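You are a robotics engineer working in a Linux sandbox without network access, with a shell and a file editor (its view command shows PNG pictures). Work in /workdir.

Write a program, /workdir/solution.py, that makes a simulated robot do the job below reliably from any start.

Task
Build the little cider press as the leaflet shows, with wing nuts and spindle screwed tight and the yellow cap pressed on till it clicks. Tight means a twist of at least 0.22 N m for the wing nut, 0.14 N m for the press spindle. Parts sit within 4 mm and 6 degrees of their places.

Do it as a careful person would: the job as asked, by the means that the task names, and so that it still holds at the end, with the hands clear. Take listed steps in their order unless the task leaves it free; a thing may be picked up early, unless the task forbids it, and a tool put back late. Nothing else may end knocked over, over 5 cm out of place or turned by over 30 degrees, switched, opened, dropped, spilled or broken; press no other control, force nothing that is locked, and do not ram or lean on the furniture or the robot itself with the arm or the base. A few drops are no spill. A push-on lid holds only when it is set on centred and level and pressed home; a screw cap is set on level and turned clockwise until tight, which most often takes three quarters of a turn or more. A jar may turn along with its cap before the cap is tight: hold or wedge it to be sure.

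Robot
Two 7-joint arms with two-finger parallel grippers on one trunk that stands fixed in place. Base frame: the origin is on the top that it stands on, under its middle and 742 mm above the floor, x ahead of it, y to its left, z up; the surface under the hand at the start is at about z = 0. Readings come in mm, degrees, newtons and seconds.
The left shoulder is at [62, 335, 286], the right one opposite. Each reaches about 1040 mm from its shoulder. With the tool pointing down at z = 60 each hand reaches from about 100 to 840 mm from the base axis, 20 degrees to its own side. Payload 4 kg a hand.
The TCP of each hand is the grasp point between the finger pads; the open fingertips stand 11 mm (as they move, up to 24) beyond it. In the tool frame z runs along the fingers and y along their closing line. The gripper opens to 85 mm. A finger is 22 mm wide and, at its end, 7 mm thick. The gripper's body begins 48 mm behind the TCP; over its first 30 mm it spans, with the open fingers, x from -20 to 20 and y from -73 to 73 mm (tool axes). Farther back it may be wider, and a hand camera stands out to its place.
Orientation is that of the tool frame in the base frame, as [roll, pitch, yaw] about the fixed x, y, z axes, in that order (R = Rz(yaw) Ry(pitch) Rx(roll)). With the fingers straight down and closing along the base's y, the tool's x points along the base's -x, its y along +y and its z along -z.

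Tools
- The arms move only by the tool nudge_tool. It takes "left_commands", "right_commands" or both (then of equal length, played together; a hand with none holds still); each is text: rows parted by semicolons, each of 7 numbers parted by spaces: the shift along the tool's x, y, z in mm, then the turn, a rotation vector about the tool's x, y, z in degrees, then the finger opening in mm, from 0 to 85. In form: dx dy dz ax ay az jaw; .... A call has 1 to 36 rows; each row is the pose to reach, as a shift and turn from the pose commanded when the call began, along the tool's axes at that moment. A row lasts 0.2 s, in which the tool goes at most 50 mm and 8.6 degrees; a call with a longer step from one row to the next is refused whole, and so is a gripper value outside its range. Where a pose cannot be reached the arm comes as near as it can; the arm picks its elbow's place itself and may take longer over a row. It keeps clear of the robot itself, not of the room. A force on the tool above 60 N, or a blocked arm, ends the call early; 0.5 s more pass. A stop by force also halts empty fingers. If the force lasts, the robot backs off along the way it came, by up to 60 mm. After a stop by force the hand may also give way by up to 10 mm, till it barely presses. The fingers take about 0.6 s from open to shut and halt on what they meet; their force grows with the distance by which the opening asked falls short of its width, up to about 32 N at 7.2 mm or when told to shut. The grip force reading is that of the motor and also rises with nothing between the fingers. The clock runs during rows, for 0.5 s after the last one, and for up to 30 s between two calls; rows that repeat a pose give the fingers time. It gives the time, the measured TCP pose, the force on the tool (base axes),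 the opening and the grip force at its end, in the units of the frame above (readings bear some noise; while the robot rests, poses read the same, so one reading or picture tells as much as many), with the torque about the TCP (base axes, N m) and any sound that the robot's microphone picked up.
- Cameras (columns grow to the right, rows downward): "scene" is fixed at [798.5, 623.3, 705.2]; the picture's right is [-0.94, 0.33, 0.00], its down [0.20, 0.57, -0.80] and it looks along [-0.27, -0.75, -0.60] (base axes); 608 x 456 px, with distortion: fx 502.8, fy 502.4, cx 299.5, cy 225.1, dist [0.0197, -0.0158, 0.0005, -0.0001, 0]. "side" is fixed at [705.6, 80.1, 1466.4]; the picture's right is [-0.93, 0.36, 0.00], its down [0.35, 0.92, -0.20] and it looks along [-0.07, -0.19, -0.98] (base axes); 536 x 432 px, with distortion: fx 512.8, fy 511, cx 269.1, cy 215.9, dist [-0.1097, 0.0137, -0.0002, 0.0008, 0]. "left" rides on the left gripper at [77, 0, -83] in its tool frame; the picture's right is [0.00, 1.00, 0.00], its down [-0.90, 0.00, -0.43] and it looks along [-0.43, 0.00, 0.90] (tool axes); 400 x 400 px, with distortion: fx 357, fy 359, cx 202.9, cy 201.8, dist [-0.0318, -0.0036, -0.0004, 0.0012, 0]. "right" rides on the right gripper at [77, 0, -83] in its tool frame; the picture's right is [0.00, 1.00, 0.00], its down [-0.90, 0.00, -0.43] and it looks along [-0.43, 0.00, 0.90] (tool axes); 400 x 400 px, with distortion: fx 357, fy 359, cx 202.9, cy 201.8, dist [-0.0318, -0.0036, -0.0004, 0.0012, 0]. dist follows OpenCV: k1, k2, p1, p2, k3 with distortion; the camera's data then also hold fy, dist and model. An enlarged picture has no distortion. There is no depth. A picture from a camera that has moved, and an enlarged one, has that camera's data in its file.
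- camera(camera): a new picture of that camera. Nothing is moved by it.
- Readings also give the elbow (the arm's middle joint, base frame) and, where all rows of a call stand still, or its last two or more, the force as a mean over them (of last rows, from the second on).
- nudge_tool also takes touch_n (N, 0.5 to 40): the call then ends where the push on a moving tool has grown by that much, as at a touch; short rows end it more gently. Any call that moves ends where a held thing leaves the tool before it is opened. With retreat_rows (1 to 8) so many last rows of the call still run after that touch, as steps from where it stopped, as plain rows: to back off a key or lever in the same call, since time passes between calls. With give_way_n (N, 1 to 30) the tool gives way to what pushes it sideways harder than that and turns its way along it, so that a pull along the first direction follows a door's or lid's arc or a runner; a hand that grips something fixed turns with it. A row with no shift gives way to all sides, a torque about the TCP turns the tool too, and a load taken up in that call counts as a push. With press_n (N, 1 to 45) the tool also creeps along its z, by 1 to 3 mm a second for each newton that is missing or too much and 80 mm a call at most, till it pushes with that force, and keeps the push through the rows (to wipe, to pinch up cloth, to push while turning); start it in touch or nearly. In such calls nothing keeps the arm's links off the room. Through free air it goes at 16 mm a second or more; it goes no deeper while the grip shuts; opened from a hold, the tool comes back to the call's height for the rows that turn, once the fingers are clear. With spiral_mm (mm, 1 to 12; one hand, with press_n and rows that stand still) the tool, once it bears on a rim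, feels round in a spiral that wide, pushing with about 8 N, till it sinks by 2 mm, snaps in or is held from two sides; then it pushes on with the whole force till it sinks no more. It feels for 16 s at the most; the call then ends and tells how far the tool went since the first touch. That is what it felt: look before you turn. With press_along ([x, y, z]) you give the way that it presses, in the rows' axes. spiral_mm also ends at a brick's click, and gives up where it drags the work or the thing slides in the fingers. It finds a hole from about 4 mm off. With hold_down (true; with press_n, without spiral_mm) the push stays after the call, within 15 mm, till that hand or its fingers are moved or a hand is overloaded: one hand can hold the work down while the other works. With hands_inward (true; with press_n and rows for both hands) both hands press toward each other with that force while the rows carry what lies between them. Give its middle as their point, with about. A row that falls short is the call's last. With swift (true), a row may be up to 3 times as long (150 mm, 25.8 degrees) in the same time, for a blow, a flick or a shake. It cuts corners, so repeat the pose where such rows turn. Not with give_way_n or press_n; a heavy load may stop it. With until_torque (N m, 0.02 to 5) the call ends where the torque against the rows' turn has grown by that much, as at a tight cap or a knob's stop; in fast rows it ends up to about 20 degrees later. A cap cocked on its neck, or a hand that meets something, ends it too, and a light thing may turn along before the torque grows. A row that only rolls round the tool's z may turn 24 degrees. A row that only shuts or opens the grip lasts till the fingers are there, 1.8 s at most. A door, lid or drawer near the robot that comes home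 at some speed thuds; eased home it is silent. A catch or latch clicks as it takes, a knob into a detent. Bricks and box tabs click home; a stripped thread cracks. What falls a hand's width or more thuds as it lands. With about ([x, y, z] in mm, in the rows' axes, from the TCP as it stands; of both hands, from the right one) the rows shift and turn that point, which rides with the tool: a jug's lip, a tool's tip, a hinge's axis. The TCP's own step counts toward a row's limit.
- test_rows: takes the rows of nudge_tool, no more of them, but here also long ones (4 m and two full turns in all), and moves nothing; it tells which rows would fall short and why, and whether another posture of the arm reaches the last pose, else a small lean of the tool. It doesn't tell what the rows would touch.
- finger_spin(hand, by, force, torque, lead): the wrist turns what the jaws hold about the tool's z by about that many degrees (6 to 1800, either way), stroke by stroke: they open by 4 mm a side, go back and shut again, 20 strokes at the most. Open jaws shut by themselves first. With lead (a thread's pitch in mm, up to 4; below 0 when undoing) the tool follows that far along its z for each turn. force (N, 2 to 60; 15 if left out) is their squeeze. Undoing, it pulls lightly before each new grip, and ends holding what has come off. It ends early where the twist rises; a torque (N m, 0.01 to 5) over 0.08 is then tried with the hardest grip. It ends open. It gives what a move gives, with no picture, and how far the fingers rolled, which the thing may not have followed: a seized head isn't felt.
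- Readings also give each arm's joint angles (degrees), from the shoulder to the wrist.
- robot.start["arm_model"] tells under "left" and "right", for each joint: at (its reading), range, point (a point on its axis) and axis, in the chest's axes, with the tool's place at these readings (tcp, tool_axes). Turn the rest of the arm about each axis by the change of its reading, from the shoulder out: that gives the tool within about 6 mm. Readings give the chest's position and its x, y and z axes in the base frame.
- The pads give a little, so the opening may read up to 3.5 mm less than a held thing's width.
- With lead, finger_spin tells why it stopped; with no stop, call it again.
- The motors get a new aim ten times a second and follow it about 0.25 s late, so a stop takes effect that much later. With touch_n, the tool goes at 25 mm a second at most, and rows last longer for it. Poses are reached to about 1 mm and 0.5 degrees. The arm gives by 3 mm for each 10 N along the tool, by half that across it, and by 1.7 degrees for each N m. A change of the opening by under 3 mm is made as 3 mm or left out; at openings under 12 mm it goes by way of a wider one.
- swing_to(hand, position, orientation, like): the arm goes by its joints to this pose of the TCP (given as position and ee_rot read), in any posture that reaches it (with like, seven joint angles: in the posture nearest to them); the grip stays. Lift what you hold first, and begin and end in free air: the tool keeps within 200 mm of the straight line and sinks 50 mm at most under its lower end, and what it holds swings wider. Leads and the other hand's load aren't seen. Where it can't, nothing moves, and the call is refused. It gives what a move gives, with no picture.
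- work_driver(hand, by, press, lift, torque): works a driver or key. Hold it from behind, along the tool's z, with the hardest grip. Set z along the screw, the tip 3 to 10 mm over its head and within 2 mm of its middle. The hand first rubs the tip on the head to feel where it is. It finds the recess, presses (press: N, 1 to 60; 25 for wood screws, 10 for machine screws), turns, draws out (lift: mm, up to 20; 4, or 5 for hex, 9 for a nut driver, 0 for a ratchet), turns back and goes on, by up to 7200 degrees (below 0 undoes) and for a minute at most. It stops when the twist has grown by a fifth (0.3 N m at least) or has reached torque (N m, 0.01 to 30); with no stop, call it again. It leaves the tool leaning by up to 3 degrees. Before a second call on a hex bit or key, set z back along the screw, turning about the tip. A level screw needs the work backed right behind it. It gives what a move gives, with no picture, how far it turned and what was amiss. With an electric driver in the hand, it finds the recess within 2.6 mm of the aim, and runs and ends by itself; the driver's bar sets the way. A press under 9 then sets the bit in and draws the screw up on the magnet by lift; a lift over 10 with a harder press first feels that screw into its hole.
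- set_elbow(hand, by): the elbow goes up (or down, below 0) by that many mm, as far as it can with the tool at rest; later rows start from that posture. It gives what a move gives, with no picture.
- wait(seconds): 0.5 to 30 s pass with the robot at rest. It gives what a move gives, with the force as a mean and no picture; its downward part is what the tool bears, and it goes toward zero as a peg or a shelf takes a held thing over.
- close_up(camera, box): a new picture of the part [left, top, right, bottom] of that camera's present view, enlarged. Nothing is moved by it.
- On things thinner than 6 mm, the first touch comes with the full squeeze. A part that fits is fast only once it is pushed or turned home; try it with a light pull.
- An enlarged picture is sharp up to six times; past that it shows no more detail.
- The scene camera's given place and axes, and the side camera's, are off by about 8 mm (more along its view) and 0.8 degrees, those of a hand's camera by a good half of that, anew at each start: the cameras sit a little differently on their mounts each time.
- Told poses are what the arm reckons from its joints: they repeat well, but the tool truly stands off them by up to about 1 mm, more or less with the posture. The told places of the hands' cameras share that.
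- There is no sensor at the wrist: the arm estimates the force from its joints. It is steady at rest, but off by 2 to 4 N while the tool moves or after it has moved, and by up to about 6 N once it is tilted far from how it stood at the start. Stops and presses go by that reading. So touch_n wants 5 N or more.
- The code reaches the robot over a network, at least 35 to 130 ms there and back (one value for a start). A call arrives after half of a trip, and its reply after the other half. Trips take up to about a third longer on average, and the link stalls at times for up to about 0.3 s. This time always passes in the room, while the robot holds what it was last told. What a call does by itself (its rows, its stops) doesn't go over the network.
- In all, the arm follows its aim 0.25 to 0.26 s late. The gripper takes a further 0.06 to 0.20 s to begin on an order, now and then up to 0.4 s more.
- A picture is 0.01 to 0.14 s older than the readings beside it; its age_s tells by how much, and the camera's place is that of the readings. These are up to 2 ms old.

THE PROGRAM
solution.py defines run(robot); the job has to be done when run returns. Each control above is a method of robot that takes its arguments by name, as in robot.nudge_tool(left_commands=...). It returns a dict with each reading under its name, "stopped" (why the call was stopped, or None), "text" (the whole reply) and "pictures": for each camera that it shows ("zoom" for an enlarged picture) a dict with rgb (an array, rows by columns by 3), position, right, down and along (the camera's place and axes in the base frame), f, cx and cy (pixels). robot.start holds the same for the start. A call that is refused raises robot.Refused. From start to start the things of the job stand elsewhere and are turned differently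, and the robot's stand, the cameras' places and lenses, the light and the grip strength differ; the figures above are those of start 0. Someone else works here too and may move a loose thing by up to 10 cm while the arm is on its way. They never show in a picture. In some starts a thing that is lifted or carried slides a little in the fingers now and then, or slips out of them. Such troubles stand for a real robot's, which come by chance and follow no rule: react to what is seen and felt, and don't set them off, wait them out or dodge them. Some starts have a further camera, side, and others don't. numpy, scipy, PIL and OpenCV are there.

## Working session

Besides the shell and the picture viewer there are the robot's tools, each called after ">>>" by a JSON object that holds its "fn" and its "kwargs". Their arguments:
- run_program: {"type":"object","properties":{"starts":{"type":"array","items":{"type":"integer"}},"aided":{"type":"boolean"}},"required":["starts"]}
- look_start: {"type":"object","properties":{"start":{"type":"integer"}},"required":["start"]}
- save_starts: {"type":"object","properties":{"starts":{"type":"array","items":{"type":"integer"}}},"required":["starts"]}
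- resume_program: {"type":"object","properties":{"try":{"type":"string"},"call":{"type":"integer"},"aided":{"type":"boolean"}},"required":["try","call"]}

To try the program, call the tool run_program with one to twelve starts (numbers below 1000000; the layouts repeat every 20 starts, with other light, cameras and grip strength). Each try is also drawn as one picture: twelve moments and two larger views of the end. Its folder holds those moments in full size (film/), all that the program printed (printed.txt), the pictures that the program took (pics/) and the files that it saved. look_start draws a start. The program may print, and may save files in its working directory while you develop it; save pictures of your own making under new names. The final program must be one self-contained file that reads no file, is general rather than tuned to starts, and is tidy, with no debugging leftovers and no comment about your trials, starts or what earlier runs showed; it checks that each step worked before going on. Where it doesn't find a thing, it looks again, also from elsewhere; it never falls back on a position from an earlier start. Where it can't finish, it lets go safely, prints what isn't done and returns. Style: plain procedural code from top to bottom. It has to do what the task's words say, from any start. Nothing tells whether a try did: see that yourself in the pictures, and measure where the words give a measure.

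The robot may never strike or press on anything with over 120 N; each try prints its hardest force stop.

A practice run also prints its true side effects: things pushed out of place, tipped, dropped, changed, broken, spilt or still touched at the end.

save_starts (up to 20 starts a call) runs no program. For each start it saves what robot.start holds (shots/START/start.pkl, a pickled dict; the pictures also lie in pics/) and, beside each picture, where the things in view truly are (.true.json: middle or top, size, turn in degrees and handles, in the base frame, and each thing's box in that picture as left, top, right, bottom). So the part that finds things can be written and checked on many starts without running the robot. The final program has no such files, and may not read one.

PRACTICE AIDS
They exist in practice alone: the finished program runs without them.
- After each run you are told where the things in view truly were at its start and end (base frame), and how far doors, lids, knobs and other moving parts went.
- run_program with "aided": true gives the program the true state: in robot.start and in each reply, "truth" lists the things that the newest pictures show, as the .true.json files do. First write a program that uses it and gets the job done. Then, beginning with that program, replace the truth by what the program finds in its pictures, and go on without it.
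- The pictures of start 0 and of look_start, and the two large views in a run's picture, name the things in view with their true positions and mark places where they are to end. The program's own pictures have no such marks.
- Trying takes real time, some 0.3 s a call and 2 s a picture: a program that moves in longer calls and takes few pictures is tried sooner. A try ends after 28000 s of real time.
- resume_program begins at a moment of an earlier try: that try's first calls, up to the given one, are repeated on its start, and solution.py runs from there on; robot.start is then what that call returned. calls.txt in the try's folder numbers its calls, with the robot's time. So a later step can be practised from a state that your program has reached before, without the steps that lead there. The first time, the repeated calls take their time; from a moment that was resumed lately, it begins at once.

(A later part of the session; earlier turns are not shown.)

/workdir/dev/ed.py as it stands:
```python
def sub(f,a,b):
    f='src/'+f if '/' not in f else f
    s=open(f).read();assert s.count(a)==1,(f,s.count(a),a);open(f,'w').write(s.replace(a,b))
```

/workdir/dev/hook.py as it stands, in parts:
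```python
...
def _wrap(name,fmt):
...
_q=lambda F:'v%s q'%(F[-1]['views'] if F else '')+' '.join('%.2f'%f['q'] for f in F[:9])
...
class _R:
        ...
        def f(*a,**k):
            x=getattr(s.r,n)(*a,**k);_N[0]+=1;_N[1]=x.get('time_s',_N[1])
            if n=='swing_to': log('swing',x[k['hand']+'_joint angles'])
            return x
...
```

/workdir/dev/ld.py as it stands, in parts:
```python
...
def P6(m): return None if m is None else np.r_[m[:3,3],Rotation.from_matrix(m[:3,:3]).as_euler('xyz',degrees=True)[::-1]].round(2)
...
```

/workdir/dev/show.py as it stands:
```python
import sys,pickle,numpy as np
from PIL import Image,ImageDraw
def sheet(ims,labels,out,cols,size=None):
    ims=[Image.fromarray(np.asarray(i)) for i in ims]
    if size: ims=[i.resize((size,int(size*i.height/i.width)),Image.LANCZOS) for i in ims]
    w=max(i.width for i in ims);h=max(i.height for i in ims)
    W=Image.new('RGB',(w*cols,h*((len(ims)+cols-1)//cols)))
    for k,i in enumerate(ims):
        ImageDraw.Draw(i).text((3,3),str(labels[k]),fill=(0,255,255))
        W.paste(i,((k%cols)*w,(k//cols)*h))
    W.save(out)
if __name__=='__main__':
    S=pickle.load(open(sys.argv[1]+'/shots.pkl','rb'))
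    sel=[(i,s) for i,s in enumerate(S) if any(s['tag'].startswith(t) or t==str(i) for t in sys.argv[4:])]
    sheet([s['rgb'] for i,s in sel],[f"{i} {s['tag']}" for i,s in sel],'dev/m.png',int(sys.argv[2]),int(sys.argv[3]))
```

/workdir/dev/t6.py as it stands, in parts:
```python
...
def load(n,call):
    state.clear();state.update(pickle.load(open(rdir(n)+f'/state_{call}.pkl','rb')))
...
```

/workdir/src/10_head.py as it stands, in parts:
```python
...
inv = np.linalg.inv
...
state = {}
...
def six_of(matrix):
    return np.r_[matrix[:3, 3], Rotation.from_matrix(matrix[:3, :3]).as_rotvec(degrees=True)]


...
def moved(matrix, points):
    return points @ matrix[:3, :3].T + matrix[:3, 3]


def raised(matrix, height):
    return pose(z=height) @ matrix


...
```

```bash
cd /workdir && cat src/70_*; cat dev/hook.py dev/build.py
```

```text
# ---------------------------------------------------------------- making a part fast
# Each of these takes the hand that let the part go and the part's home, and gives its place in the press's frame.

def see_home(hand, name, home):
    """Looks whether a part that only has to be put in its place is home."""
    press, radius = state[hand]["press"], SHAPES[name]["radius"] + 10
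    goal = press @ home
    middle = middle_of(name, goal) + [0, 0, SHAPES[name]["height"] / 5]
    for count in (0, 3) if name in ("stave", "handle") else (2, 3):
        views = look_around(hand, middle, radius, count, 10) if count else [look(hand, middle, radius)]
        place = locate(views, hand, name, goal, -2, PARTS[name]["mouth"] / 2 + 5) if views else None
        if place is not None and np.all(np.abs(six_of(inv(goal) @ place)) < [4, 4, 4.5 if name == "plate" else 2.8, 4, 4, 4]):
            return inv(press) @ pose(*place[:2, 3], goal[2, 3], yaw_of(place))
    raise Trouble(f"the {name} is not home")


def roll(hand, angle, jaw, **options):
    """Turns the tool about its own axis, clockwise from above."""
    start, count = state[hand]["aim"], int(abs(angle) / 23) + 1
    return send(hand, [start @ pose(yaw=angle * (k + 1) / count) for k in range(count)], jaw, **options)


def tighten(hand, idle, limits):
    """Turns on in small steps. Tells whether the twist rose to a limit: a count of last readings and their mean."""
    readings = []
    while len(readings) < 24 and wrist_turn(hand, state[hand]["aim"]) > -165:
        start = state[hand]["aim"]
        send(hand, [start @ pose(yaw=2)] + [start @ pose(yaw=4)] * 3)
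        readings.append(state[hand]["torque"][2] - idle)
        if any(len(readings) >= count and np.mean(readings[-count:]) >= mean for count, mean in limits):
            return True
    return False


def screw_down(hand, name, home):
    """Screws a nut or the spindle, which sits at the start of its thread, down in half turns till it is tight."""
    lead, opening, alarm, limits = THREADS[name]
    hand = use(nearest_hand(state[hand]["press"] @ home))
    arm, thing, pinch = state[hand], SHAPES[name], PINCHES[name][0]
    goal, idle, tight = arm["press"] @ home, [0.0], False
    hold = goal[2, 3] + pinch["hold"] + fingertips(pinch["width"])
    for _ in range(6):
        travel(hand, downward(*goal[:2, 3], goal[2, 3] + thing["height"] + 60, azimuth(hand, goal) + 60), opening)
        view = look(hand, middle_of(name, goal) + [0, 0, 5 + thing["height"] / 5], thing["radius"] + 10)
        place = locate([view], hand, name, goal, -1, 12)
        if place is None or gap(place, goal) > 2.5 or tilt_of(place) > 6:
            raise Trouble(f"the {name} is not on its thread")
        height = place[2, 3] - goal[2, 3]
        if tight and height < 2:
            return inv(arm["press"]) @ pose(*place[:2, 3], goal[2, 3], yaw_of(place))
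        tools = [downward(*place[:2, 3], hold + max(0, height), yaw_of(place) + yaw) for yaw in range(0, 360, thing["period"])]
        tool, tight = min(tools, key=lambda tool: abs(wrist_turn(hand, tool) - 30)), False
        glide(hand, raised(tool, 25))
        for _ in range(int(2 * height / lead) + 4) if feel(hand, tool) else ():
            set_jaw(hand, 0)
            if not holds(hand, pinch):
                break
            angle = wrist_turn(hand, arm["aim"]) + 90
            if roll(hand, angle, 0, until_torque=alarm)["stopped"] or height - angle / 360 * lead < -0.6:
                tight = tighten(hand, np.median(idle), limits)
                break
            idle.append(arm["torque"][2])
            height -= angle / 360 * lead
            set_jaw(hand, opening)
            roll(hand, -180, opening)
            glide(hand, downward(*place[:2, 3], hold + max(0, height), heading(arm["aim"])))
        let_go(hand, opening, 30)
    raise Trouble(f"the {name} does not come tight")


def press_on(hand, name, home):
    """Pushes the cap down with the shut fingertips, step by step, till it clicks."""
    hand = use(nearest_hand(state[hand]["press"] @ home))
    arm, thing = state[hand], SHAPES[name]
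    goal = arm["press"] @ home
    target = downward(*goal[:2, 3], goal[2, 3] + thing["height"] + fingertips(0), azimuth(hand, goal))
    travel(hand, raised(target, 45), 48)
    place = locate([look(hand, middle_of(name, goal), thing["radius"] + 10)], hand, name, goal, -1, 8)
    if place is None or gap(place, goal) > 2.5:
        raise Trouble(f"the {name} is not on the spindle")
    glide(hand, raised(target, 25), 0)
    glide(hand, raised(target, 10))
    idle, state["sounds"] = arm["force"][2], ""
    feel(hand, raised(target, -10), 6)
    for _ in range(30):
        if clicked() or arm["force"][2] - idle > 50:
            break
        if send(hand, [raised(arm["aim"], -1), *[raised(arm["aim"], -2)] * 3])["stopped"]:
            break
    lift(hand, arm["pose"][2, 3] - arm["aim"][2, 3] + 40)
    if not clicked():
        raise Trouble(f"the {name} did not click")
    return home


def clicked():
    return "snap" in state["sounds"] or "click" in state["sounds"]


# ---------------------------------------------------------------- the job

def homes(name, centre, yaw=0.0, cost=0.0):
    """The goals at which a part is home on the upright through a pose, at all the yaws that serve."""
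    period = 30 if name == "nut" else SHAPES[name]["period"] or 30
    return [(cost, pose(*centre[:2, 3], PARTS[name]["home"], yaw + turn)) for turn in range(0, 360, period)]


def mount(name, goals, make_fast=see_home):
    """Fetches a part, sets it in at one of the goals and makes it fast. Gives its place in the press's frame."""
    failed = []
    for _ in range(14):
        try:
            for hand in HANDS:
                set_down(hand, goals)
            guess = whereabouts(name)
            if guess is None:
                break
            hand = fetch(name, guess, goals, failed)
            arm = state[hand]
            goal = best_goal(hand, name, arm["pinch"], arm["grip"], goals)[1]
            if goal is None:
                raise Trouble(f"the {name} needs another grip")
            insert(hand, goal)
            state["trail"] = middle_of(name, goal)
            place = make_fast(hand, name, inv(arm["press"]) @ goal)
            state.update(trail=None, built=state["built"] + [(name, place)])
            return place
        except Trouble as trouble:
            print(f"Trying again: {trouble}.")
    raise Trouble(f"the {name} could not be mounted")


def build(done):
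    centre = np.eye(4)
    find_press()
    survey()
    sockets = [pose(yaw=yaw) @ pose(STAVE_RADIUS, yaw=90) for yaw in (180, 216, 252, 144, 288, 108, 324, 0, 72, 36)]
    while sockets:
        stave = mount("stave", [goal for rank, socket in enumerate(sockets) for goal in homes("stave", socket, yaw_of(socket), 4 * rank)])
        sockets = [socket for socket in sockets if gap(socket, stave) > 10]
    done.append("staves")
    mount("hoop", homes("hoop", centre))
    done.append("hoop")
    plate = mount("plate", homes("plate", centre))
    done.append("plate")
    mount("block", homes("block", plate))
    done.append("block")
    beam = mount("beam", homes("beam", centre))
    done.append("beam")
    for post in (pose(-POST_RADIUS), pose(POST_RADIUS)):
        mount("nut", homes("nut", post), screw_down)
    done.append("wing nuts")
    spindle = mount("spindle", homes("spindle", beam, 2), screw_down)
    done.append("spindle")
    mount("handle", homes("handle", spindle, wrapped(yaw_of(spindle), 90)))
    done.append("handle")
    mount("cap", homes("cap", spindle), press_on)
    done.append("cap")


def run(robot):
    begin(robot)
    done = []
    try:
        build(done)
    except (Trouble, robot.Refused) as trouble:
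        print(f"Stopped: {trouble}.")
    for step, hand in itertools.product((set_down, park), HANDS):
        try:
            step(hand)
        except (Trouble, robot.Refused) as trouble:
            print(f"The {hand} hand could not clear up: {trouble}.")
    left = [step for step in ("staves", "hoop", "plate", "block", "beam", "wing nuts", "spindle", "handle", "cap") if step not in done]
    print("Not done: " + ", ".join(left) + "." if left else "The press is built.")

# ---- dev hook
import pickle as _pk, time as _tm, sys as _sys, traceback as _tb
np.set_printoptions(suppress=True,precision=2,linewidth=250,legacy='1.25')
_V=[];_T0=_tm.time();_N=[0,0.0];_LOG=open('log.txt','w',buffering=1)
_print=print
def log(*a): _print('%4d %6.1f'%tuple(_N),*a,file=_LOG)
def print(*a): log('##',*a);_print('%4d'%_N[0],*a)
def P6(m): return None if m is None else np.r_[m[:3,3],Rotation.from_matrix(m[:3,:3]).as_euler('xyz',degrees=True)[::-1]].round(1)
def _who(k=2):
    f=_sys._getframe(k);out=[]
    while f and len(out)<2:
        if f.f_code.co_name not in('g','<genexpr>','<listcomp>','follow','glide','look_around','send','look'): out.append(f.f_code.co_name)
        f=f.f_back
    return '<'.join(out)
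_look=look
def look(hand,*a,**k):
    v=_look(hand,*a,**k);v['n']=len(_V);v['hand']=hand;v['width']=state[hand]['width'];_V.append(v['n']);v['by']=_who();v['call']=_N[0]
    with open('views.pkl','ab') as f: _pk.dump({k:v[k] for k in('pose','tool','f','centre','rgb','n','hand','width','by','call')},f)
    return v
_fit=fit;_F=[]
def fit(views,thing,place,*a,**k):
    r=_fit(views,thing,place,*a,**k)
    name=[n for n,s in SHAPES.items() if s is thing]
    d=dict(name=name[0] if name else '?',views=[v.get('n') for v in views],cams=[v['pose'] for v in views],start=place,place=r[0],q=r[1]);_F.append(d)
    with open('fits.pkl','ab') as f: _pk.dump(d,f)
    return r
_send=send
def send(hand,poses,jaw=None,**o):
    who=_who();a=state[hand];r=None
    try:
        r=_send(hand,poses,jaw,**o);return r
    finally:
        e=six_of(inv(poses[-1])@a['pose']);stop=(r['stopped'] if r else 'EXC') or ''
        extra={k:v for k,v in (r or {}).items() if not k.startswith(('left','right','chest','text','time','stopped','pictures','stops so')) or 'short' in k}
        if stop or np.abs(e).max()>2.5 or extra or who.startswith(('tighten','press_on')) or (who.startswith('roll') and jaw==0) or (a['load'] and abs(a['width']-a['pinch']['width'])>2.5 and a['jaw']==0):
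            log('  send',who,hand,len(poses),P6(a['pose']),'e',e.round(1),'F',a['force'].round(1),'T',a['torque'],'w',a['width'],stop.replace('the force on the tool changed by as much as was asked','touch').split(';')[0][:90],extra or '', a['joints'] if np.abs(e).max()>2.5 and not stop else '')
def _wrap(name,fmt):
    f=globals()[name]
    def g(*a,**k):
        n=len(_F);t=_tm.process_time();pre=state[a[0]].get('grip') if a and isinstance(a[0],str) and a[0] in HANDS else None
        try: r=f(*a,**k)
        except Trouble:
            if name=='measure_hold': log(name,'FAILED',_q(_F[n:]))
            raise
        t=_tm.process_time()-t;log(name,fmt(a,r,_F[n:],pre),'cpu %.0f'%t if t>3 else '');return r
    globals()[name]=g
_q=lambda F:'v%s q'%(F[-1]['views'] if F else '')+' '.join('%.2f'%f['q'] for f in F[:9])
_D=lambda a,b:None if b is None else six_of(inv(a)@b).round(1)
_wrap('inspect',lambda a,r,F,p:f"{a[0]} {a[1]} {P6(r)} d {_D(a[2],r)} {_q(F)}")
_wrap('measure_hold',lambda a,r,F,p:f"{a[0]} {state[a[0]]['load']} w {state[a[0]]['width']} d {_D(p,state[a[0]]['grip'])} free {_D(p,inv(max(F[1:],key=lambda f:f['q'])['place'])@r['tool'])} {_q(F)}")
_wrap('locate',lambda a,r,F,p:f"{a[1]} {a[2]} {_D(a[3],r)} {_q(F)}")
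_J=[];_judged=judged
def judged(*a): r=_judged(*a);_J.append(r);return r
def _M(n,P): return np.r_[middle_of(n,inv(state['left']['press'])@P),tilt_of(P)].round().astype(int).tolist()
_wrap('spot',lambda a,r,F,p:f"{a[1]} v{[v['n'] for v in a[0]]} "+' '.join('%.2f%s'%([q for Q,q in _J if Q is P][0],_M(a[1],P)) for P in r[:PARTS[a[1]]['count']+2]))
_wrap('pin_down',lambda a,r,F,p:f"{a[1]} {None if r is None else (_M(a[1],r),P6(r))} v{F[-1]['views']} best %.2f raw %.2f"%(max(q for _,q in _J[-len(F):]),max(f['q'] for f in F)))
_wrap('search',lambda a,r,F,p:f"{a[0]} {moved(inv(state['left']['press']),a[1]).round()} missing {missing(a[0])}")
_wrap('drag',lambda a,r,F,p:f"{a[0]} {r} trail {state['trail']}")
_wrap('resting_place',lambda a,r,F,p:f"{_M(state[a[0]]['load'],r)}")
_wrap('plan',lambda a,r,F,p:f"{a[0]} {len(a[2])} goals "+('None' if r is None else f"{r[0]} w{r[2]['width']}/{r[2]['opening']} grip {P6(r[3])} tool {P6(r[1]@r[3])} joints {state[r[0]]['joints']}"))
_wrap('calibrate',lambda a,r,F,p:f"{a[0]} {r} {P6(state[a[0]]['press'])} {six_of(inv(state[a[0]]['told mount'])@state[a[0]]['mount'])}")
_wrap('tighten',lambda a,r,F,p:f"{a[:2]} {r}")
_let_go=let_go
def let_go(hand,*a):
    if state[hand]['load']: log('let_go',state[hand]['load'],'in press frame',P6(inv(state[hand]['press'])@held_pose(hand)))
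    return _let_go(hand,*a)
def dump_state(name='state.pkl'):
    _pk.dump({k:v for k,v in state.items() if k!='robot'},open(name,'wb'))
def load_state(robot,path):
    state.update(_pk.load(open(path,'rb')));state['robot']=robot
    note(robot.wait(seconds=.5))
    for h in HANDS: state[h]['aim']=state[h]['pose']
class _R:
    def __init__(s,r): s.r=r;s.start=r.start;s.Refused=r.Refused
    def __getattr__(s,n):
        def f(*a,**k):
            x=getattr(s.r,n)(*a,**k);_N[0]+=1;_N[1]=x.get('time_s',_N[1])
            if n=='swing_to': log('swing',x[k['hand']+'_joint angles'])
            return x
        return f
_whereabouts=whereabouts
def whereabouts(name):
    log('=====',name,'real %.0f'%(_tm.time()-_T0))
    if name!='stave' or len(state['built'])==1 or state['trail'] is not None: dump_state('state_%d.pkl'%_N[0])
    return _whereabouts(name)
_run=run
def run(robot):
    try: _run(_R(robot))
    except Exception: log(_tb.format_exc());_print(_tb.format_exc()[-600:])
    log('end real %.0f'%(_tm.time()-_T0));dump_state()
import sys,glob
parts=[open(f).read().strip('\n') for f in sorted(glob.glob('src/*.py'))]
out='\n\n\n'.join(parts)+'\n'
for f in sys.argv[1:]: out+='\n'+open('dev/'+f+'.py').read()
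open('solution.py','w').write(out);compile(out,'s','exec');print(len(out.splitlines()),'lines')
```

```bash
cd /workdir && cat > dev/e2.py <<'EOF'
from ed import sub
sub('src/70_steps.py','''        if place is not None and np.all(np.abs(six_of(inv(goal) @ place)) < [4, 4, 4.5 if name == "plate" else 2.8, 4, 4, 4]):
''','''        if place is not None and np.abs(six_of(inv(raised(goal, 1 if name == "plate" else -0.7)) @ place)).max() < 3.7:
''')
sub('dev/hook.py','''        def f(*a,**k):
            x=getattr''','''        def f(*a,**k):
            if _tm.time()-_T0>_GUARD[0] or _N[0]>_GUARD[1]: raise RuntimeError('dev guard')
            x=getattr''')
sub('dev/hook.py','_print=print\n','_print=print;_GUARD=[6000,1300]\n')
sub('dev/hook.py','''_wrap('drag',''','''_wrap('find_leaflet',lambda a,r,F,p:f"{_q(F)} {[(n,P6(P)) for n,P in state['shunned'][1:]]}")
_wrap('drag',''')
sub('dev/hook.py','''{moved(inv(state['left']['press']),a[1]).round()} missing''','''{moved(inv(state['left']['press']),a[1]).round()} {r} missing''')
sub('dev/hook.py','''state.update(_pk.load(open(path,'rb')));state['robot']=robot''','''state.update(_pk.load(open(path,'rb')));state['robot']=robot;state.setdefault('searches',0)''')
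EOF
PYTHONPATH=dev python3 dev/e2.py; cat dev/ld.py dev/t5.py dev/t6.py dev/t11.py dev/drop.py dev/x12.py; ls runs
```

```text
import pickle,sys,glob,numpy as np,time,re
exec('\n'.join(open(f).read() for f in sorted(glob.glob('src/*.py'))))
from show import sheet
np.set_printoptions(suppress=True,precision=2,linewidth=200)
def P6(m): return None if m is None else np.r_[m[:3,3],Rotation.from_matrix(m[:3,:3]).as_euler('xyz',degrees=True)[::-1]].round(2)
def rd(p):
    out=[]
    with open(p,'rb') as f:
        while 1:
            try: out.append(pickle.load(f))
            except EOFError: return out
def rdir(n):
    n=str(n).split('_');return sorted(glob.glob(f'runs/{int(n[0]):03d}_start'+(n[1] if n[1:] else '*')))[0]
class views:
    "lazy: views('22_0')[i] or [a:b]"
    def __init__(s,n):
        import os
        s.p=rdir(n)+'/views.pkl';ix='dev/ix_%s.pkl'%os.path.basename(rdir(n));s.c={}
        if os.path.exists(ix): s.o=pickle.load(open(ix,'rb'))
        else:
            s.o=[]
            with open(s.p,'rb') as f:
                while 1:
                    t=f.tell()
                    try: pickle.load(f);s.o.append(t)
                    except (EOFError,pickle.UnpicklingError): break
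            pickle.dump(s.o,open(ix,'wb'))
    def __len__(s): return len(s.o)
    def __getitem__(s,i):
        if isinstance(i,slice): return [s[k] for k in range(*i.indices(len(s)))]
        if i not in s.c:
            if len(s.c)>40: s.c.clear()
            with open(s.p,'rb') as f: f.seek(s.o[i]);v=pickle.load(f)
            v['image']=60*np.log(cv2.GaussianBlur(v['rgb'].astype(np.float32),(0,0),.8)+40);v['fingers']=[(finger_shape(v['width']),v['tool'])];v['slant']=1.1
            s.c[i]=v
        return s.c[i]
def draw(v,thing,P,im=None,col=(0,255,255),k=1,others=()):
    if im is None: im=cv2.resize(v['rgb'],None,fx=k,fy=k,interpolation=cv2.INTER_CUBIC)
    E=visible_edges(thing,P,v,others)
    for p in project(v,moved(P,E[:,:3])): cv2.circle(im,tuple(np.round(((p+.5)*k-.5)*16).astype(int).tolist()),12,col,-1,cv2.LINE_AA,4)
    return im
def setup(n):
    "state as after find_press, from an old run"
    st=pickle.load(open(rdir(n)+'/state.pkl','rb'))
    state.clear();state.update(built=[("base",np.eye(4))],shunned=[("table",np.eye(4))]+[("leaflet's space",pose(x)) for x in(-250,250)],found={k:[] for k in PARTS},stands=[],trail=None,sounds='')
    for h in HANDS:
        a=st[h];p=a['press']
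        if p[:2,1]@p[:2,3]<0: a['press']=p@pose(yaw=180)
        a['load']=None;state[h]=a
    return st
# board arrangement in the press frame
TRUE={'hoop':[(290,-25)],'plate':[(-230,-45)],'block':[(-365,-60)],'beam':[(0,160)],'handle':[(-260,60)],'spindle':[(-200,150)],'nut':[(-275,150),(-350,150)],'cap':[(-390,60)],'stave':[(201+46*k,y) for k in range(5) for y in(104,172)]}
from ld import *
import ld
def truthlist():
    P=state['left']['press']
    state['found']={k:[P@pose(x,y,BOARD,90*(k=='stave')) for x,y in v] for k,v in TRUE.items()}
    state['stands']=[s for k,v in state['found'].items() for p in v for s in stand_under(k,p)]
    state['shunned']=[s for s in state['shunned'] if s[1][0,3]<=0]
    for h in HANDS: state[h]['pose']=downward(*PARK[h],0)
def sockets_goals(sockets): return [goal for rank, socket in enumerate(sockets) for goal in homes("stave", socket, yaw_of(socket), 4 * rank)]
SOCK=[pose(yaw=yaw) @ pose(STAVE_RADIUS, yaw=90) for yaw in (180, 0, 216, 324, 144, 36, 252, 288, 108, 72)]
def depth_of(hand,name,pinch,grip,goal):
    w=pinch['width'];return next((d for d in np.arange(-3, PARTS[name]["mouth"], 0.5) if clearance(hand_shape(w, w + 9), raised(goal @ grip, d), standing(hand)) > 1.2), BARRED)
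def sim(name,goals,guess=None,keep=True):
    t=time.time();guess=state['found'][name].pop(0) if guess is None else guess
    w=plan(name,guess,goals,[])
    if w is None: print(name,'NO PLAN %.1fs'%(time.time()-t));return
    hand,place,pinch,grip=w;c,goal=best_goal(hand,name,pinch,grip,goals);home=inv(state[hand]['press'])@goal
    print(name,hand,'w',pinch['width'],pinch['opening'],'grip',P6(grip).round(),'ct %.0f'%contact(pinch,grip),'home',P6(home)[:4].round(),'cost %.1f'%c,'depth',depth_of(hand,name,pinch,grip,goal),'ang',wrist_angles(hand,place@grip).round(),wrist_angles(hand,goal@grip).round(),'%.1fs'%(time.time()-t),flush=True)
    if keep:
        state['built'].append((name,home))
        for h in HANDS: state[h]['pose']=downward(*PARK[h],0) if h!=hand else goal
    return home
if __name__=='__main__':
  for n in sys.argv[1:]:
    setup(n);truthlist();S=list(SOCK);c=np.eye(4)
    while S:
        h=sim('stave',sockets_goals(S));S=[s for s in S if gap(s,h)>10]
    for k in('hoop','plate','block','beam'): sim(k,homes(k,c))
    for x in(-108,108): sim('nut',homes('nut',pose(x)))
    sim('spindle',homes('spindle',c,2));sim('handle',homes('handle',c));sim('cap',homes('cap',c))
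from ld import *
import ld
def load(n,call):
    state.clear();state.update(pickle.load(open(rdir(n)+f'/state_{call}.pkl','rb')))
if __name__=='__main__':
    load('21_6',138);V=views('21_6')[36:40];thing=SHAPES['stave']
    T=pose(459.1,68.6,63.4,-47.9,-0.9,89.7)
    print(middle_of('stave',T),match_quality(V,thing,T,standing('left')),fit(V,thing,T,(3,3,3,6,6,6),(3,2),standing('left'))[1], clearance(thing,T,fixed_things('left')))
    for g in top_edges(thing,T):
        print(len(g));
        vals=[]
        for p in g:
            grid=np.dstack(np.broadcast_arrays(p[0]+2.5*np.arange(-8,9)[None],p[1]+2.5*np.arange(-8,9)[:,None],p[2]))
            vals.append(level_field(V,grid)[int(round(p[3]/15))%12,8,8])
        print(np.array(vals).round())
    t=time.time()
    for P in sweep(V,thing,any_turns('stave',0,2.5),pose(387,20),(135,135),2.5,215,most=12): print(middle_of('stave',P).round(),P6(P)[3:])
    print(time.time()-t)
# random dropped poses -> planning coverage.  t11.py run part n
from t5 import *
import ld
COM={'plate':8.4,'nut':7.5,'spindle':58,'cap':8,'block':27}
def stable(name):
    S=SHAPES[name];pts=np.vstack([p['corners'] for p in S['solids']]);com=np.r_[0,0,COM.get(name,S['middle'][2])]
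    H=ConvexHull(pts);out=[]
    for eq in np.unique(H.equations.round(3),axis=0):
        n=eq[:3];d=com@n+eq[3];foot=com-d*n
        if (H.equations[:,:3]@foot+H.equations[:,3]).max()<.05:
            on=pts[np.abs(pts@n+eq[3])<.3]
            out.append((Rotation.align_vectors([[0,0,-1]],[n])[0].as_matrix(),-d))
    groups={}
    for R,h in out: groups.setdefault((round(np.degrees(np.arccos(np.clip(R[2,2],-1,1)))/12),round(h/3)),[]).append(R)
    return list(groups.values())
def stage(n,name,rng):
    setup(n);truthlist();c=np.eye(4);order=list(PARTS);k=rng.integers(0,10) if name=='stave' else 10
    state['found']['stave'].sort(key=lambda p:gap(p,state['left']['press']))
    state['built']+=[('stave',raised(s,38)) for s in SOCK[:k]];state['found']['stave']=state['found']['stave'][k+1:]
    for nm in order[1:order.index(name)]:
        state['found'][nm]=[];state['built']+=[(nm,pose(x,0,PARTS[nm]['home'])) for x in((-108,108) if nm=='nut' else(0,))]
    if name!='stave': state['found'][name].pop(0)
    return sockets_goals(SOCK[k:]) if name=='stave' else homes(name,pose(108*rng.choice([-1,1])) if name=='nut' else c),k
def drop_onto(name,T):
    things=fixed_things('left')+loose_parts()+state['stands'];T=raised(T,230-lowest(name,T))
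    while (c:=clearance(body_of(name),T,things))>.3: T=raised(T,-max(.3,c*.9))
    return T
def chain(name,guess,goals):
    failed=[];txt=''
    for step in range(5):
        w=plan(name,guess,goals,failed)
        if w: return txt+'direct(%s w%d lean%.0f up%.0f)'%(w[0][0],w[2]['width'],180-tilt_of(w[1]@w[3]),w[3][2,3]),True
        R=resting_goals(name,guess);w=plan(name,guess,R,failed)
        if not w: return txt+'NOPLAN(%d)'%len(R),False
        failed.append(w[1]@w[3]);state[w[0]].update(load=name,pinch=w[2],grip=w[3],source=w[1],pose=w[1]@w[3]);guess=settled(name,resting_place(w[0],goals));state[w[0]]['load']=None;txt+='rest%s t%.0f '%(moved(inv(state['left']['press']),middle_of(name,guess))[:2].round().tolist(),tilt_of(guess))
    return txt+'LOOP',False
if __name__=='__main__':
  rng=np.random.default_rng(1)
  for name in sys.argv[2].split(','):
    G=stable(name);ok=0;N=int(sys.argv[3])
    if name=='stave': G=[g for g in G if abs(g[0][2,2])<.1]
    for i in range(N):
        goals,k=stage(sys.argv[1],name,rng);P=state['left']['press'];g=G[i%len(G)]
        while 1:
            T=np.eye(4);T[:3,:3]=g[rng.integers(len(g))];x=rng.uniform(-60,380) if name in('stave','hoop') else rng.uniform(-380,60)
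            T=drop_onto(name,P@pose(x,rng.uniform(-110,200),0,rng.uniform(0,360))@T@pose(*-SHAPES[name]['middle']))
            m=middle_of(name,T);under=np.r_[m[:2],lowest(name,T)-1.5]
            if lowest(name,T)<BOARD+1 or (lowest(name,T)<60 and min(distance_from(o,moved(inv(at),under[None])) for o,at in fixed_things('left')+loose_parts()+state['stands'])<0): break
        t=time.time();txt,good=chain(name,settled(name,T),goals);ok+=good
        if not good or 'rest' in txt or len(sys.argv)>4: print(name,i,'k',k,moved(inv(P),m).round(),'tilt %.0f yaw %.0f'%(tilt_of(T),np.degrees(np.arctan2(*(inv(P)@T)[1::-1,2]))),txt,'%.0fs'%(time.time()-t),flush=True)
    print('==',name,ok,'/',N,flush=True)

# ---- dev: forced drops
_rng=np.random.default_rng(int(abs(_tm.time()*1000))%100000)
DROPS={}
_insert=insert
def insert(hand,goal):
    arm=state[hand];name=arm['load']
    if DROPS.get(name) and DROPS[name].pop(0):
        rec=[];g=globals();f=g['follow']
        class Stop(Exception): pass
        def grab(h,poses,jaw=None): rec.extend(poses);raise Stop
        g['follow']=grab
        try: travel(hand,raised(goal@arm['grip'],PARTS[name]['mouth']+12))
        except Stop: pass
        g['follow']=f
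        k=max(1,int(len(rec)*_rng.uniform(.1,.85)));arm['load']=None
        rows=rec[:k+2][-30:] if k+2<=30 else None
        if rows is None: follow(hand,rec[:k-20]);rows=rec[k-20:k+2]
        text='; '.join(' '.join('%.3f'%v for v in [*six_of(inv(arm['aim'])@p),0 if i<len(rows)-3 else 85]) for i,p in enumerate(rows))
        r=note(state['robot'].nudge_tool(**{hand+'_commands':text}));arm.update(aim=arm['pose'],jaw=85)
        state['trail']=middle_of(name,held_pose(hand));log('FORCED DROP',name,state['trail'].round(),r.get('heard'))
        raise Trouble('forced drop')
    return _insert(hand,goal)

def build(done):
    centre=np.eye(4);find_press();survey()
    log('found',{k:len(v) for k,v in state['found'].items()})
    if MODE(state['robot'].start)=='staves':
        DROPS['stave']=[0,1,0,1,0,0,1,0,0,0,1,0,0,1,0];DROPS['hoop']=[1]
        sockets = [pose(yaw=yaw) @ pose(STAVE_RADIUS, yaw=90) for yaw in (180, 0, 216, 324, 144, 36, 252, 288, 108, 72)]
        while sockets:
            stave = mount("stave", [goal for rank, socket in enumerate(sockets) for goal in homes("stave", socket, yaw_of(socket), 4 * rank)])
            sockets = [socket for socket in sockets if gap(socket, stave) > 10]
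        mount("hoop", homes("hoop", centre));return
    DROPS.update(plate=[1],block=[1],beam=[1],nut=[1,0,1],spindle=[1],handle=[1],cap=[1])
    got={}
    for name,goals,f in(('plate',lambda:homes('plate',centre),see_home),('block',lambda:homes('block',got.get('plate',centre)),see_home),('beam',lambda:homes('beam',centre),see_home),
        ('nut',lambda:homes('nut',pose(-108)),screw_down),('nut',lambda:homes('nut',pose(108)),screw_down),('spindle',lambda:homes('spindle',got['beam'],2),screw_down),
        ('handle',lambda:homes('handle',got['spindle'],wrapped(yaw_of(got['spindle']),90)),see_home),('cap',lambda:homes('cap',got['spindle']),press_on)):
        try: got[name]=mount(name,goals(),f);print('MOUNTED',name)
        except Trouble as t: print('GAVE UP',name,t)
KEY={0: (543.4, 492.7), 1: (453.4, 498.3), 2: (540.3, 451.6), 3: (425.0, 476.8), 4: (487.3, 498.6), 5: (424.5, 430.8), 6: (429.6, 427.4), 7: (458.3, 237.6), 8: (431.1, 496.8), 9: (543.3, 423.2), 10: (538.8, 443.0), 11: (408.2, 424.9), 12: (450.9, 238.0), 13: (438.5, 421.6), 14: (366.9, 431.5), 15: (540.8, 527.7), 16: (420.0, 426.3), 17: (502.2, 521.7), 18: (452.1, 408.1), 19: (458.9, 514.8)}
def START(s): return min(KEY,key=lambda n:abs(KEY[n][0]-s['left_position'][0])+abs(KEY[n][1]-s['right_position'][0]))
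def MODE(s): return 'staves' if START(s) in (0,3) else 'rest'
002_start0
003_start0
004_start0
005_start0
006_start0
007_start0
008_start0
008_start5
009_start0
010_start0
011_start0
012_start0
013_start0
014_start0
015_start0
016_start0
017_start0
018_start0
019_start0
019_start5
020_start1
020_start2
020_start3
020_start4
020_start6
020_start7
021_start0
021_start2
021_start6
022_start0
022_start1
022_start2
022_start3
022_start4
022_start5
```

```bash
cd /workdir && sed -i 's/(180, 0, 216, 324, 144, 36, 252, 288, 108, 72)/(180, 216, 252, 144, 288, 108, 324, 0, 72, 36)/' dev/t5.py dev/x12.py && sed -i "s/trail=None,sounds='')/trail=None,sounds='',searches=0)/" dev/ld.py && ls runs/02[12]*/state.pkl && (timeout 500 python3 dev/t5.py 21_0 21_2 > /tmp/a.txt 2>&1 & timeout 500 python3 dev/t5.py 21_6 > /tmp/b.txt 2>&1; wait; cut -c1-200 /tmp/a.txt /tmp/b.txt)
```

```text
runs/021_start0/state.pkl
runs/021_start2/state.pkl
runs/021_start6/state.pkl
runs/022_start3/state.pkl
stave right w 30 46 grip [ -0.   0. 117. -90.   0. 180.] ct 17 home [-60.   0.  38. -90.] cost 1.5 depth -3.0 ang [ -0.  53. -89.] [-0. 54. 57.] 0.1s
stave right w 30 46 grip [  0.  -0. 117. -90.   0. 180.] ct 16 home [-49. -35.  38. 126.] cost 3.9 depth 13.5 ang [ -0.  61. -89.] [ -0.  51. -88.] 0.1s
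stave right w 30 46 grip [ -0.   0. 117. -90.   0. 180.] ct 16 home [-19. -57.  38. 162.] cost 2.5 depth 13.5 ang [ -0.  53. -83.] [ -0.  48. -50.] 0.1s
stave right w 30 46 grip [  0.   0. 117. -90.   0. 180.] ct 17 home [ -49.   35.   38. -126.] cost 4.0 depth 13.5 ang [ -0.  61. -84.] [-0. 56. 25.] 0.1s
stave right w 30 46 grip [ -0.   0. 117. -90.   0. 180.] ct 17 home [  19.  -57.   38. -162.] cost 2.5 depth 13.5 ang [ -0.  54. -78.] [-0. 47. -9.] 0.2s
stave right w 30 46 grip [  0.   0. 117. -90.   0. 180.] ct 16 home [ -19.   57.   38. -162.] cost 4.0 depth 13.5 ang [ -0.  62. -80.] [-0. 57. -7.] 0.2s
stave right w 30 46 grip [  0.   0. 117. -90.   0. 180.] ct 17 home [  49.  -35.   38. -126.] cost 2.5 depth 13.5 ang [ -0.  55. -73.] [-0. 47. 32.] 0.2s
stave right w 30 46 grip [  0.  -0. 117. -90.   0. 180.] ct 16 home [ 60.   0.  38. -90.] cost 2.6 depth 13.5 ang [ -0.  64. -75.] [-0. 49. 72.] 0.2s
stave right w 30 46 grip [  0.   0. 117. -90.   0. 180.] ct 17 home [ 19.  57.  38. 162.] cost 4.0 depth 13.5 ang [ -0.  57. -69.] [ -0.  55. -39.] 0.2s
stave right w 30 46 grip [  0.   0. 117. -90.   0. 180.] ct 16 home [ 49.  35.  38. 126.] cost 4.2 depth 13.5 ang [ -0.  65. -71.] [ -0.  53. -72.] 0.2s
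hoop right w 15 40 grip [-32.  56.  35.  30.   0. 180.] ct 19 home [  0.   0. 123.  30.] cost 1.3 depth 10.0 ang [ -0.  33. -51.] [ -0.  57. -60.] 0.8s
plate right w 16 44 grip [  0.   0.  60. 180.   0. 180.] ct 18 home [   0.    0.   58. -120.] cost 0.0 depth -3.0 ang [-0. 51. 40.] [ -0.  45. -56.] 0.3s
block left w 40 64 grip [  0.   0.  57.   0.   0. 180.] ct 28 home [ 0. -0. 72. -0.] cost 3.8 depth -3.0 ang [ -0.  28. -71.] [ -0.  69. -39.] 0.2s
beam right w 34 60 grip [  0.   0.  26. 180.   0. 180.] ct 26 home [  0.   0. 170.  -0.] cost 0.0 depth -3.0 ang [-0. 52. 71.] [-0. 58. 64.] 0.4s
nut left w 20 44 grip [  0.  -0.  27.   0.   0. 180.] ct 8 home [-108.    0.  190.   60.] cost 0.5 depth -1.0 ang [ -0.  52. -69.] [-0. 71. 13.] 0.1s
nut left w 20 44 grip [ -5.   0.  29.   0. -16. 180.] ct 6 home [108.  -0. 190.  30.] cost 13.3 depth -1.0 ang [ -22.   47. -101.] [-1. 64. -5.] 0.3s
spindle left w 32 58 grip [ -0.   0.  83.   0.   0. 180.] ct 12 home [  0.  -0. 134.   2.] cost 3.3 depth -2.5 ang [ -0.  63. -63.] [ -0.  82. -37.] 0.3s
handle right w 24 50 grip [  0.   0.  27. 180.   0. 180.] ct 23 home [  0.   0. 206.  -0.] cost 1.2 depth -1.0 ang [-0. 61. 45.] [-0. 64. 64.] 0.1s
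cap left w 22 48 grip [ -0.   0.  26.  30.   0. 180.] ct 11 home [  0.  -0. 220.  -0.] cost 4.1 depth -0.5 ang [ -0.  36. -49.] [-0. 87. -9.] 0.4s
stave right w 30 46 grip [ -0.   0. 117.  90.   0. 180.] ct 17 home [-60.  -0.  38.  90.] cost 1.5 depth -3.0 ang [-0. 48. 85.] [-0. 53. 49.] 0.1s
stave right w 30 46 grip [ -0.   0. 117.  90.   0. 180.] ct 17 home [-19. -57.  38. -18.] cost 4.0 depth -3.0 ang [-0. 55. 86.] [ -0.  47. -60.] 0.1s
stave right w 30 46 grip [  0.  -0. 117. -90.   0. 180.] ct 16 home [-49. -35.  38. 126.] cost 4.7 depth 13.5 ang [ -0.  48. -89.] [  0.  50. -97.] 0.2s
stave right w 30 46 grip [  0.   0. 117. -90.   0. 180.] ct 17 home [ -49.   35.   38. -126.] cost 4.0 depth 13.5 ang [ -0.  55. -89.] [-0. 55. 16.] 0.1s
stave right w 30 46 grip [ -0.   0. 117. -90.   0. 180.] ct 17 home [  19.  -57.   38. -162.] cost 2.5 depth 13.5 ang [ -0.  48. -83.] [ -0.  46. -20.] 0.1s
stave right w 30 46 grip [  0.   0. 117. -90.   0. 180.] ct 17 home [ -19.   57.   38. -162.] cost 4.0 depth 13.5 ang [ -0.  55. -84.] [ -0.  55. -15.] 0.1s
stave right w 30 46 grip [ -0.   0. 117. -90.   0. 180.] ct 17 home [  49.  -35.   38. -126.] cost 2.5 depth 13.5 ang [ -0.  49. -77.] [-0. 46. 22.] 0.1s
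stave right w 30 46 grip [  0.   0. 117. -90.   0. 180.] ct 17 home [ 60.   0.  38. -90.] cost 2.5 depth 13.5 ang [ -0.  56. -79.] [-0. 47. 62.] 0.2s
stave right w 30 46 grip [ -0.   0. 117. -90.   0. 180.] ct 17 home [ 19.  57.  38. 162.] cost 4.0 depth 13.5 ang [ -0.  50. -72.] [ -0.  53. -47.] 0.2s
stave right w 30 46 grip [  0.   0. 117. -90.   0. 180.] ct 17 home [ 49.  35.  38. -54.] cost 4.8 depth 13.5 ang [ -0.  57. -74.] [ 0. 50. 99.] 0.2s
hoop right w 15 40 grip [-32.  56.  35.  30.   0. 180.] ct 19 home [ -0.  -0. 123.  30.] cost 1.3 depth 10.0 ang [ -0.  27. -57.] [ -0.  56. -68.] 0.7s
plate right w 16 44 grip [  0.   0.  60.  90.   0. 180.] ct 18 home [-0. -0. 58.  0.] cost 0.0 depth -3.0 ang [ -0.  52. -58.] [ -0.  44. -35.] 0.3s
block left w 40 64 grip [  0.   0.  57.   0.   0. 180.] ct 28 home [-0.  0. 72. -0.] cost 3.8 depth -3.0 ang [ -0.  22. -77.] [ -0.  59. -38.] 0.2s
beam left w 34 60 grip [  0.   0.  26.   0.   0. 180.] ct 26 home [ -0.   0. 170.  -0.] cost 1.5 depth -3.0 ang [ -0.  66. -49.] [ -0.  69. -38.] 0.4s
nut left w 20 44 grip [ -0.   0.  27.   0.   0. 180.] ct 8 home [-108.    0.  190.   -0.] cost 0.5 depth -1.0 ang [ -0.  43. -72.] [ -0.  64. -47.] 0.1s
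nut left w 20 44 grip [  0.   0.  27.   0.   0. 180.] ct 8 home [108.   0. 190. 120.] cost 11.6 depth -1.0 ang [ -0.  41. -81.] [-0. 85. 88.] 0.2s
spindle left w 32 58 grip [  0.   0.  83.   0.   0. 180.] ct 12 home [ -0.   0. 134.  92.] cost 0.0 depth -2.5 ang [ -0.  54. -65.] [-0. 72. 54.] 0.3s
handle left w 24 50 grip [  0.   0.  27.   0.   0. 180.] ct 23 home [ -0.   0. 206.  -0.] cost 1.2 depth -1.0 ang [ -0.  33. -67.] [ -0.  74. -38.] 0.1s
cap left w 22 48 grip [  0.  -0.  26.  30.   0. 180.] ct 11 home [ -0.   0. 220.  -0.] cost 0.5 depth -0.5 ang [ -0.  29. -54.] [-0. 77. -8.] 0.3s
stave right w 30 46 grip [  0.  -0. 117.  90.   0. 180.] ct 16 home [-60.   0.  38.  90.] cost 1.5 depth -3.0 ang [-0. 40. 13.] [-0. 71. -2.] 0.1s
stave right w 30 46 grip [  0.   0. 117.  90.   0. 180.] ct 17 home [-49. -35.  38. 126.] cost 4.0 depth 13.5 ang [-0. 42. 23.] [-0. 69. 30.] 0.1s
stave right w 30 46 grip [  0.   0. 117.  90.   0. 180.] ct 17 home [-19. -57.  38. 162.] cost 4.0 depth 13.5 ang [-0. 37. 15.] [-0. 66. 64.] 0.1s
stave right w 30 46 grip [  0.  -0. 117.  90.   0. 180.] ct 16 home [-49.  35.  38.  54.] cost 4.0 depth 13.5 ang [-0. 39. 26.] [ -0.  69. -35.] 0.1s
stave right w 30 46 grip [  0.   0. 117.  90.   0. 180.] ct 16 home [ 19. -57.  38.  18.] cost 3.4 depth 13.5 ang [-0. 34. 17.] [ -0.  61. -81.] 0.2s
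stave right w 30 46 grip [  0.   0. 117.  90.   0. 180.] ct 16 home [-19.  57.  38.  18.] cost 4.0 depth 13.5 ang [-0. 36. 30.] [ -0.  65. -69.] 0.2s
stave right w 30 46 grip [  0.   0. 117.  90.   0. 180.] ct 16 home [ 49. -35.  38.  54.] cost 2.5 depth 13.5 ang [-0. 33. 21.] [ -0.  58. -43.] 0.2s
stave right w 30 46 grip [  0.  -0. 117.  90.   0. 180.] ct 16 home [60. -0. 38. 90.] cost 2.5 depth 13.5 ang [-0. 34. 35.] [-0. 56. -3.] 0.2s
stave right w 30 46 grip [  0.   5. 119.  90.  16. 180.] ct 16 home [ 19.  57.  38. 162.] cost 10.5 depth 13.5 ang [-6. 48. 12.] [-16.  70.  60.] 0.2s
stave right w 30 46 grip [  0.  -0. 117.  90.   0. 180.] ct 16 home [ 49.  35.  38. 126.] cost 2.5 depth 13.5 ang [-0. 32. 42.] [-0. 57. 37.] 0.2s
hoop right w 15 40 grip [ -56.  -32.   35.  120.    0. -180.] ct 19 home [  0.  -0. 123.  -0.] cost 1.3 depth 10.0 ang [ -0.  21. -75.] [ -0.  71. -66.] 0.7s
plate left w 16 44 grip [  0.   0.  60.  90.   0. 180.] ct 18 home [ 0. -0. 58. 30.] cost 0.0 depth -3.0 ang [ -0.  46. -37.] [-0. 47. 21.] 0.3s
block left w 40 64 grip [  0.   0.  57. 180.   0. 180.] ct 28 home [ 0. -0. 72. -0.] cost 3.2 depth -3.0 ang [-0. 56. 41.] [-0. 49. 81.] 0.2s
beam left w 34 60 grip [  0.  -0.  26. 180.   0. 180.] ct 26 home [  0.  -0. 170.  -0.] cost 0.8 depth -3.0 ang [-0. 57. 83.] [-0. 60. 81.] 0.4s
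nut left w 20 44 grip [  0.  -0.  27. 180.   0. 180.] ct 8 home [-108.    0.  190. -120.] cost 0.5 depth -1.0 ang [-0. 73. 60.] [ -0.  65. -52.] 0.1s
nut left w 20 44 grip [  3.   0.  28. 180.  -8. 180.] ct 7 home [108.  -0. 190. -90.] cost 6.5 depth -1.0 ang [ 7. 74. 59.] [ 1. 51.  5.] 0.2s
spindle left w 32 58 grip [  0.   0.  83.  60.   0. 180.] ct 12 home [  0.  -0. 134.   2.] cost 0.0 depth -2.5 ang [ -0.  72. -55.] [ -0.  63. -37.] 0.3s
handle left w 24 50 grip [ -0.   0.  27. 180.   0. 180.] ct 23 home [  0.  -0. 206.  -0.] cost 3.6 depth -1.0 ang [-0. 56. 57.] [-0. 66. 81.] 0.1s
cap left w 22 48 grip [  0.   0.  26. 180.   0. 180.] ct 11 home [   0.   -0.  220. -120.] cost 0.5 depth -0.5 ang [-0. 72. 48.] [ -0.  68. -39.] 0.4s
```

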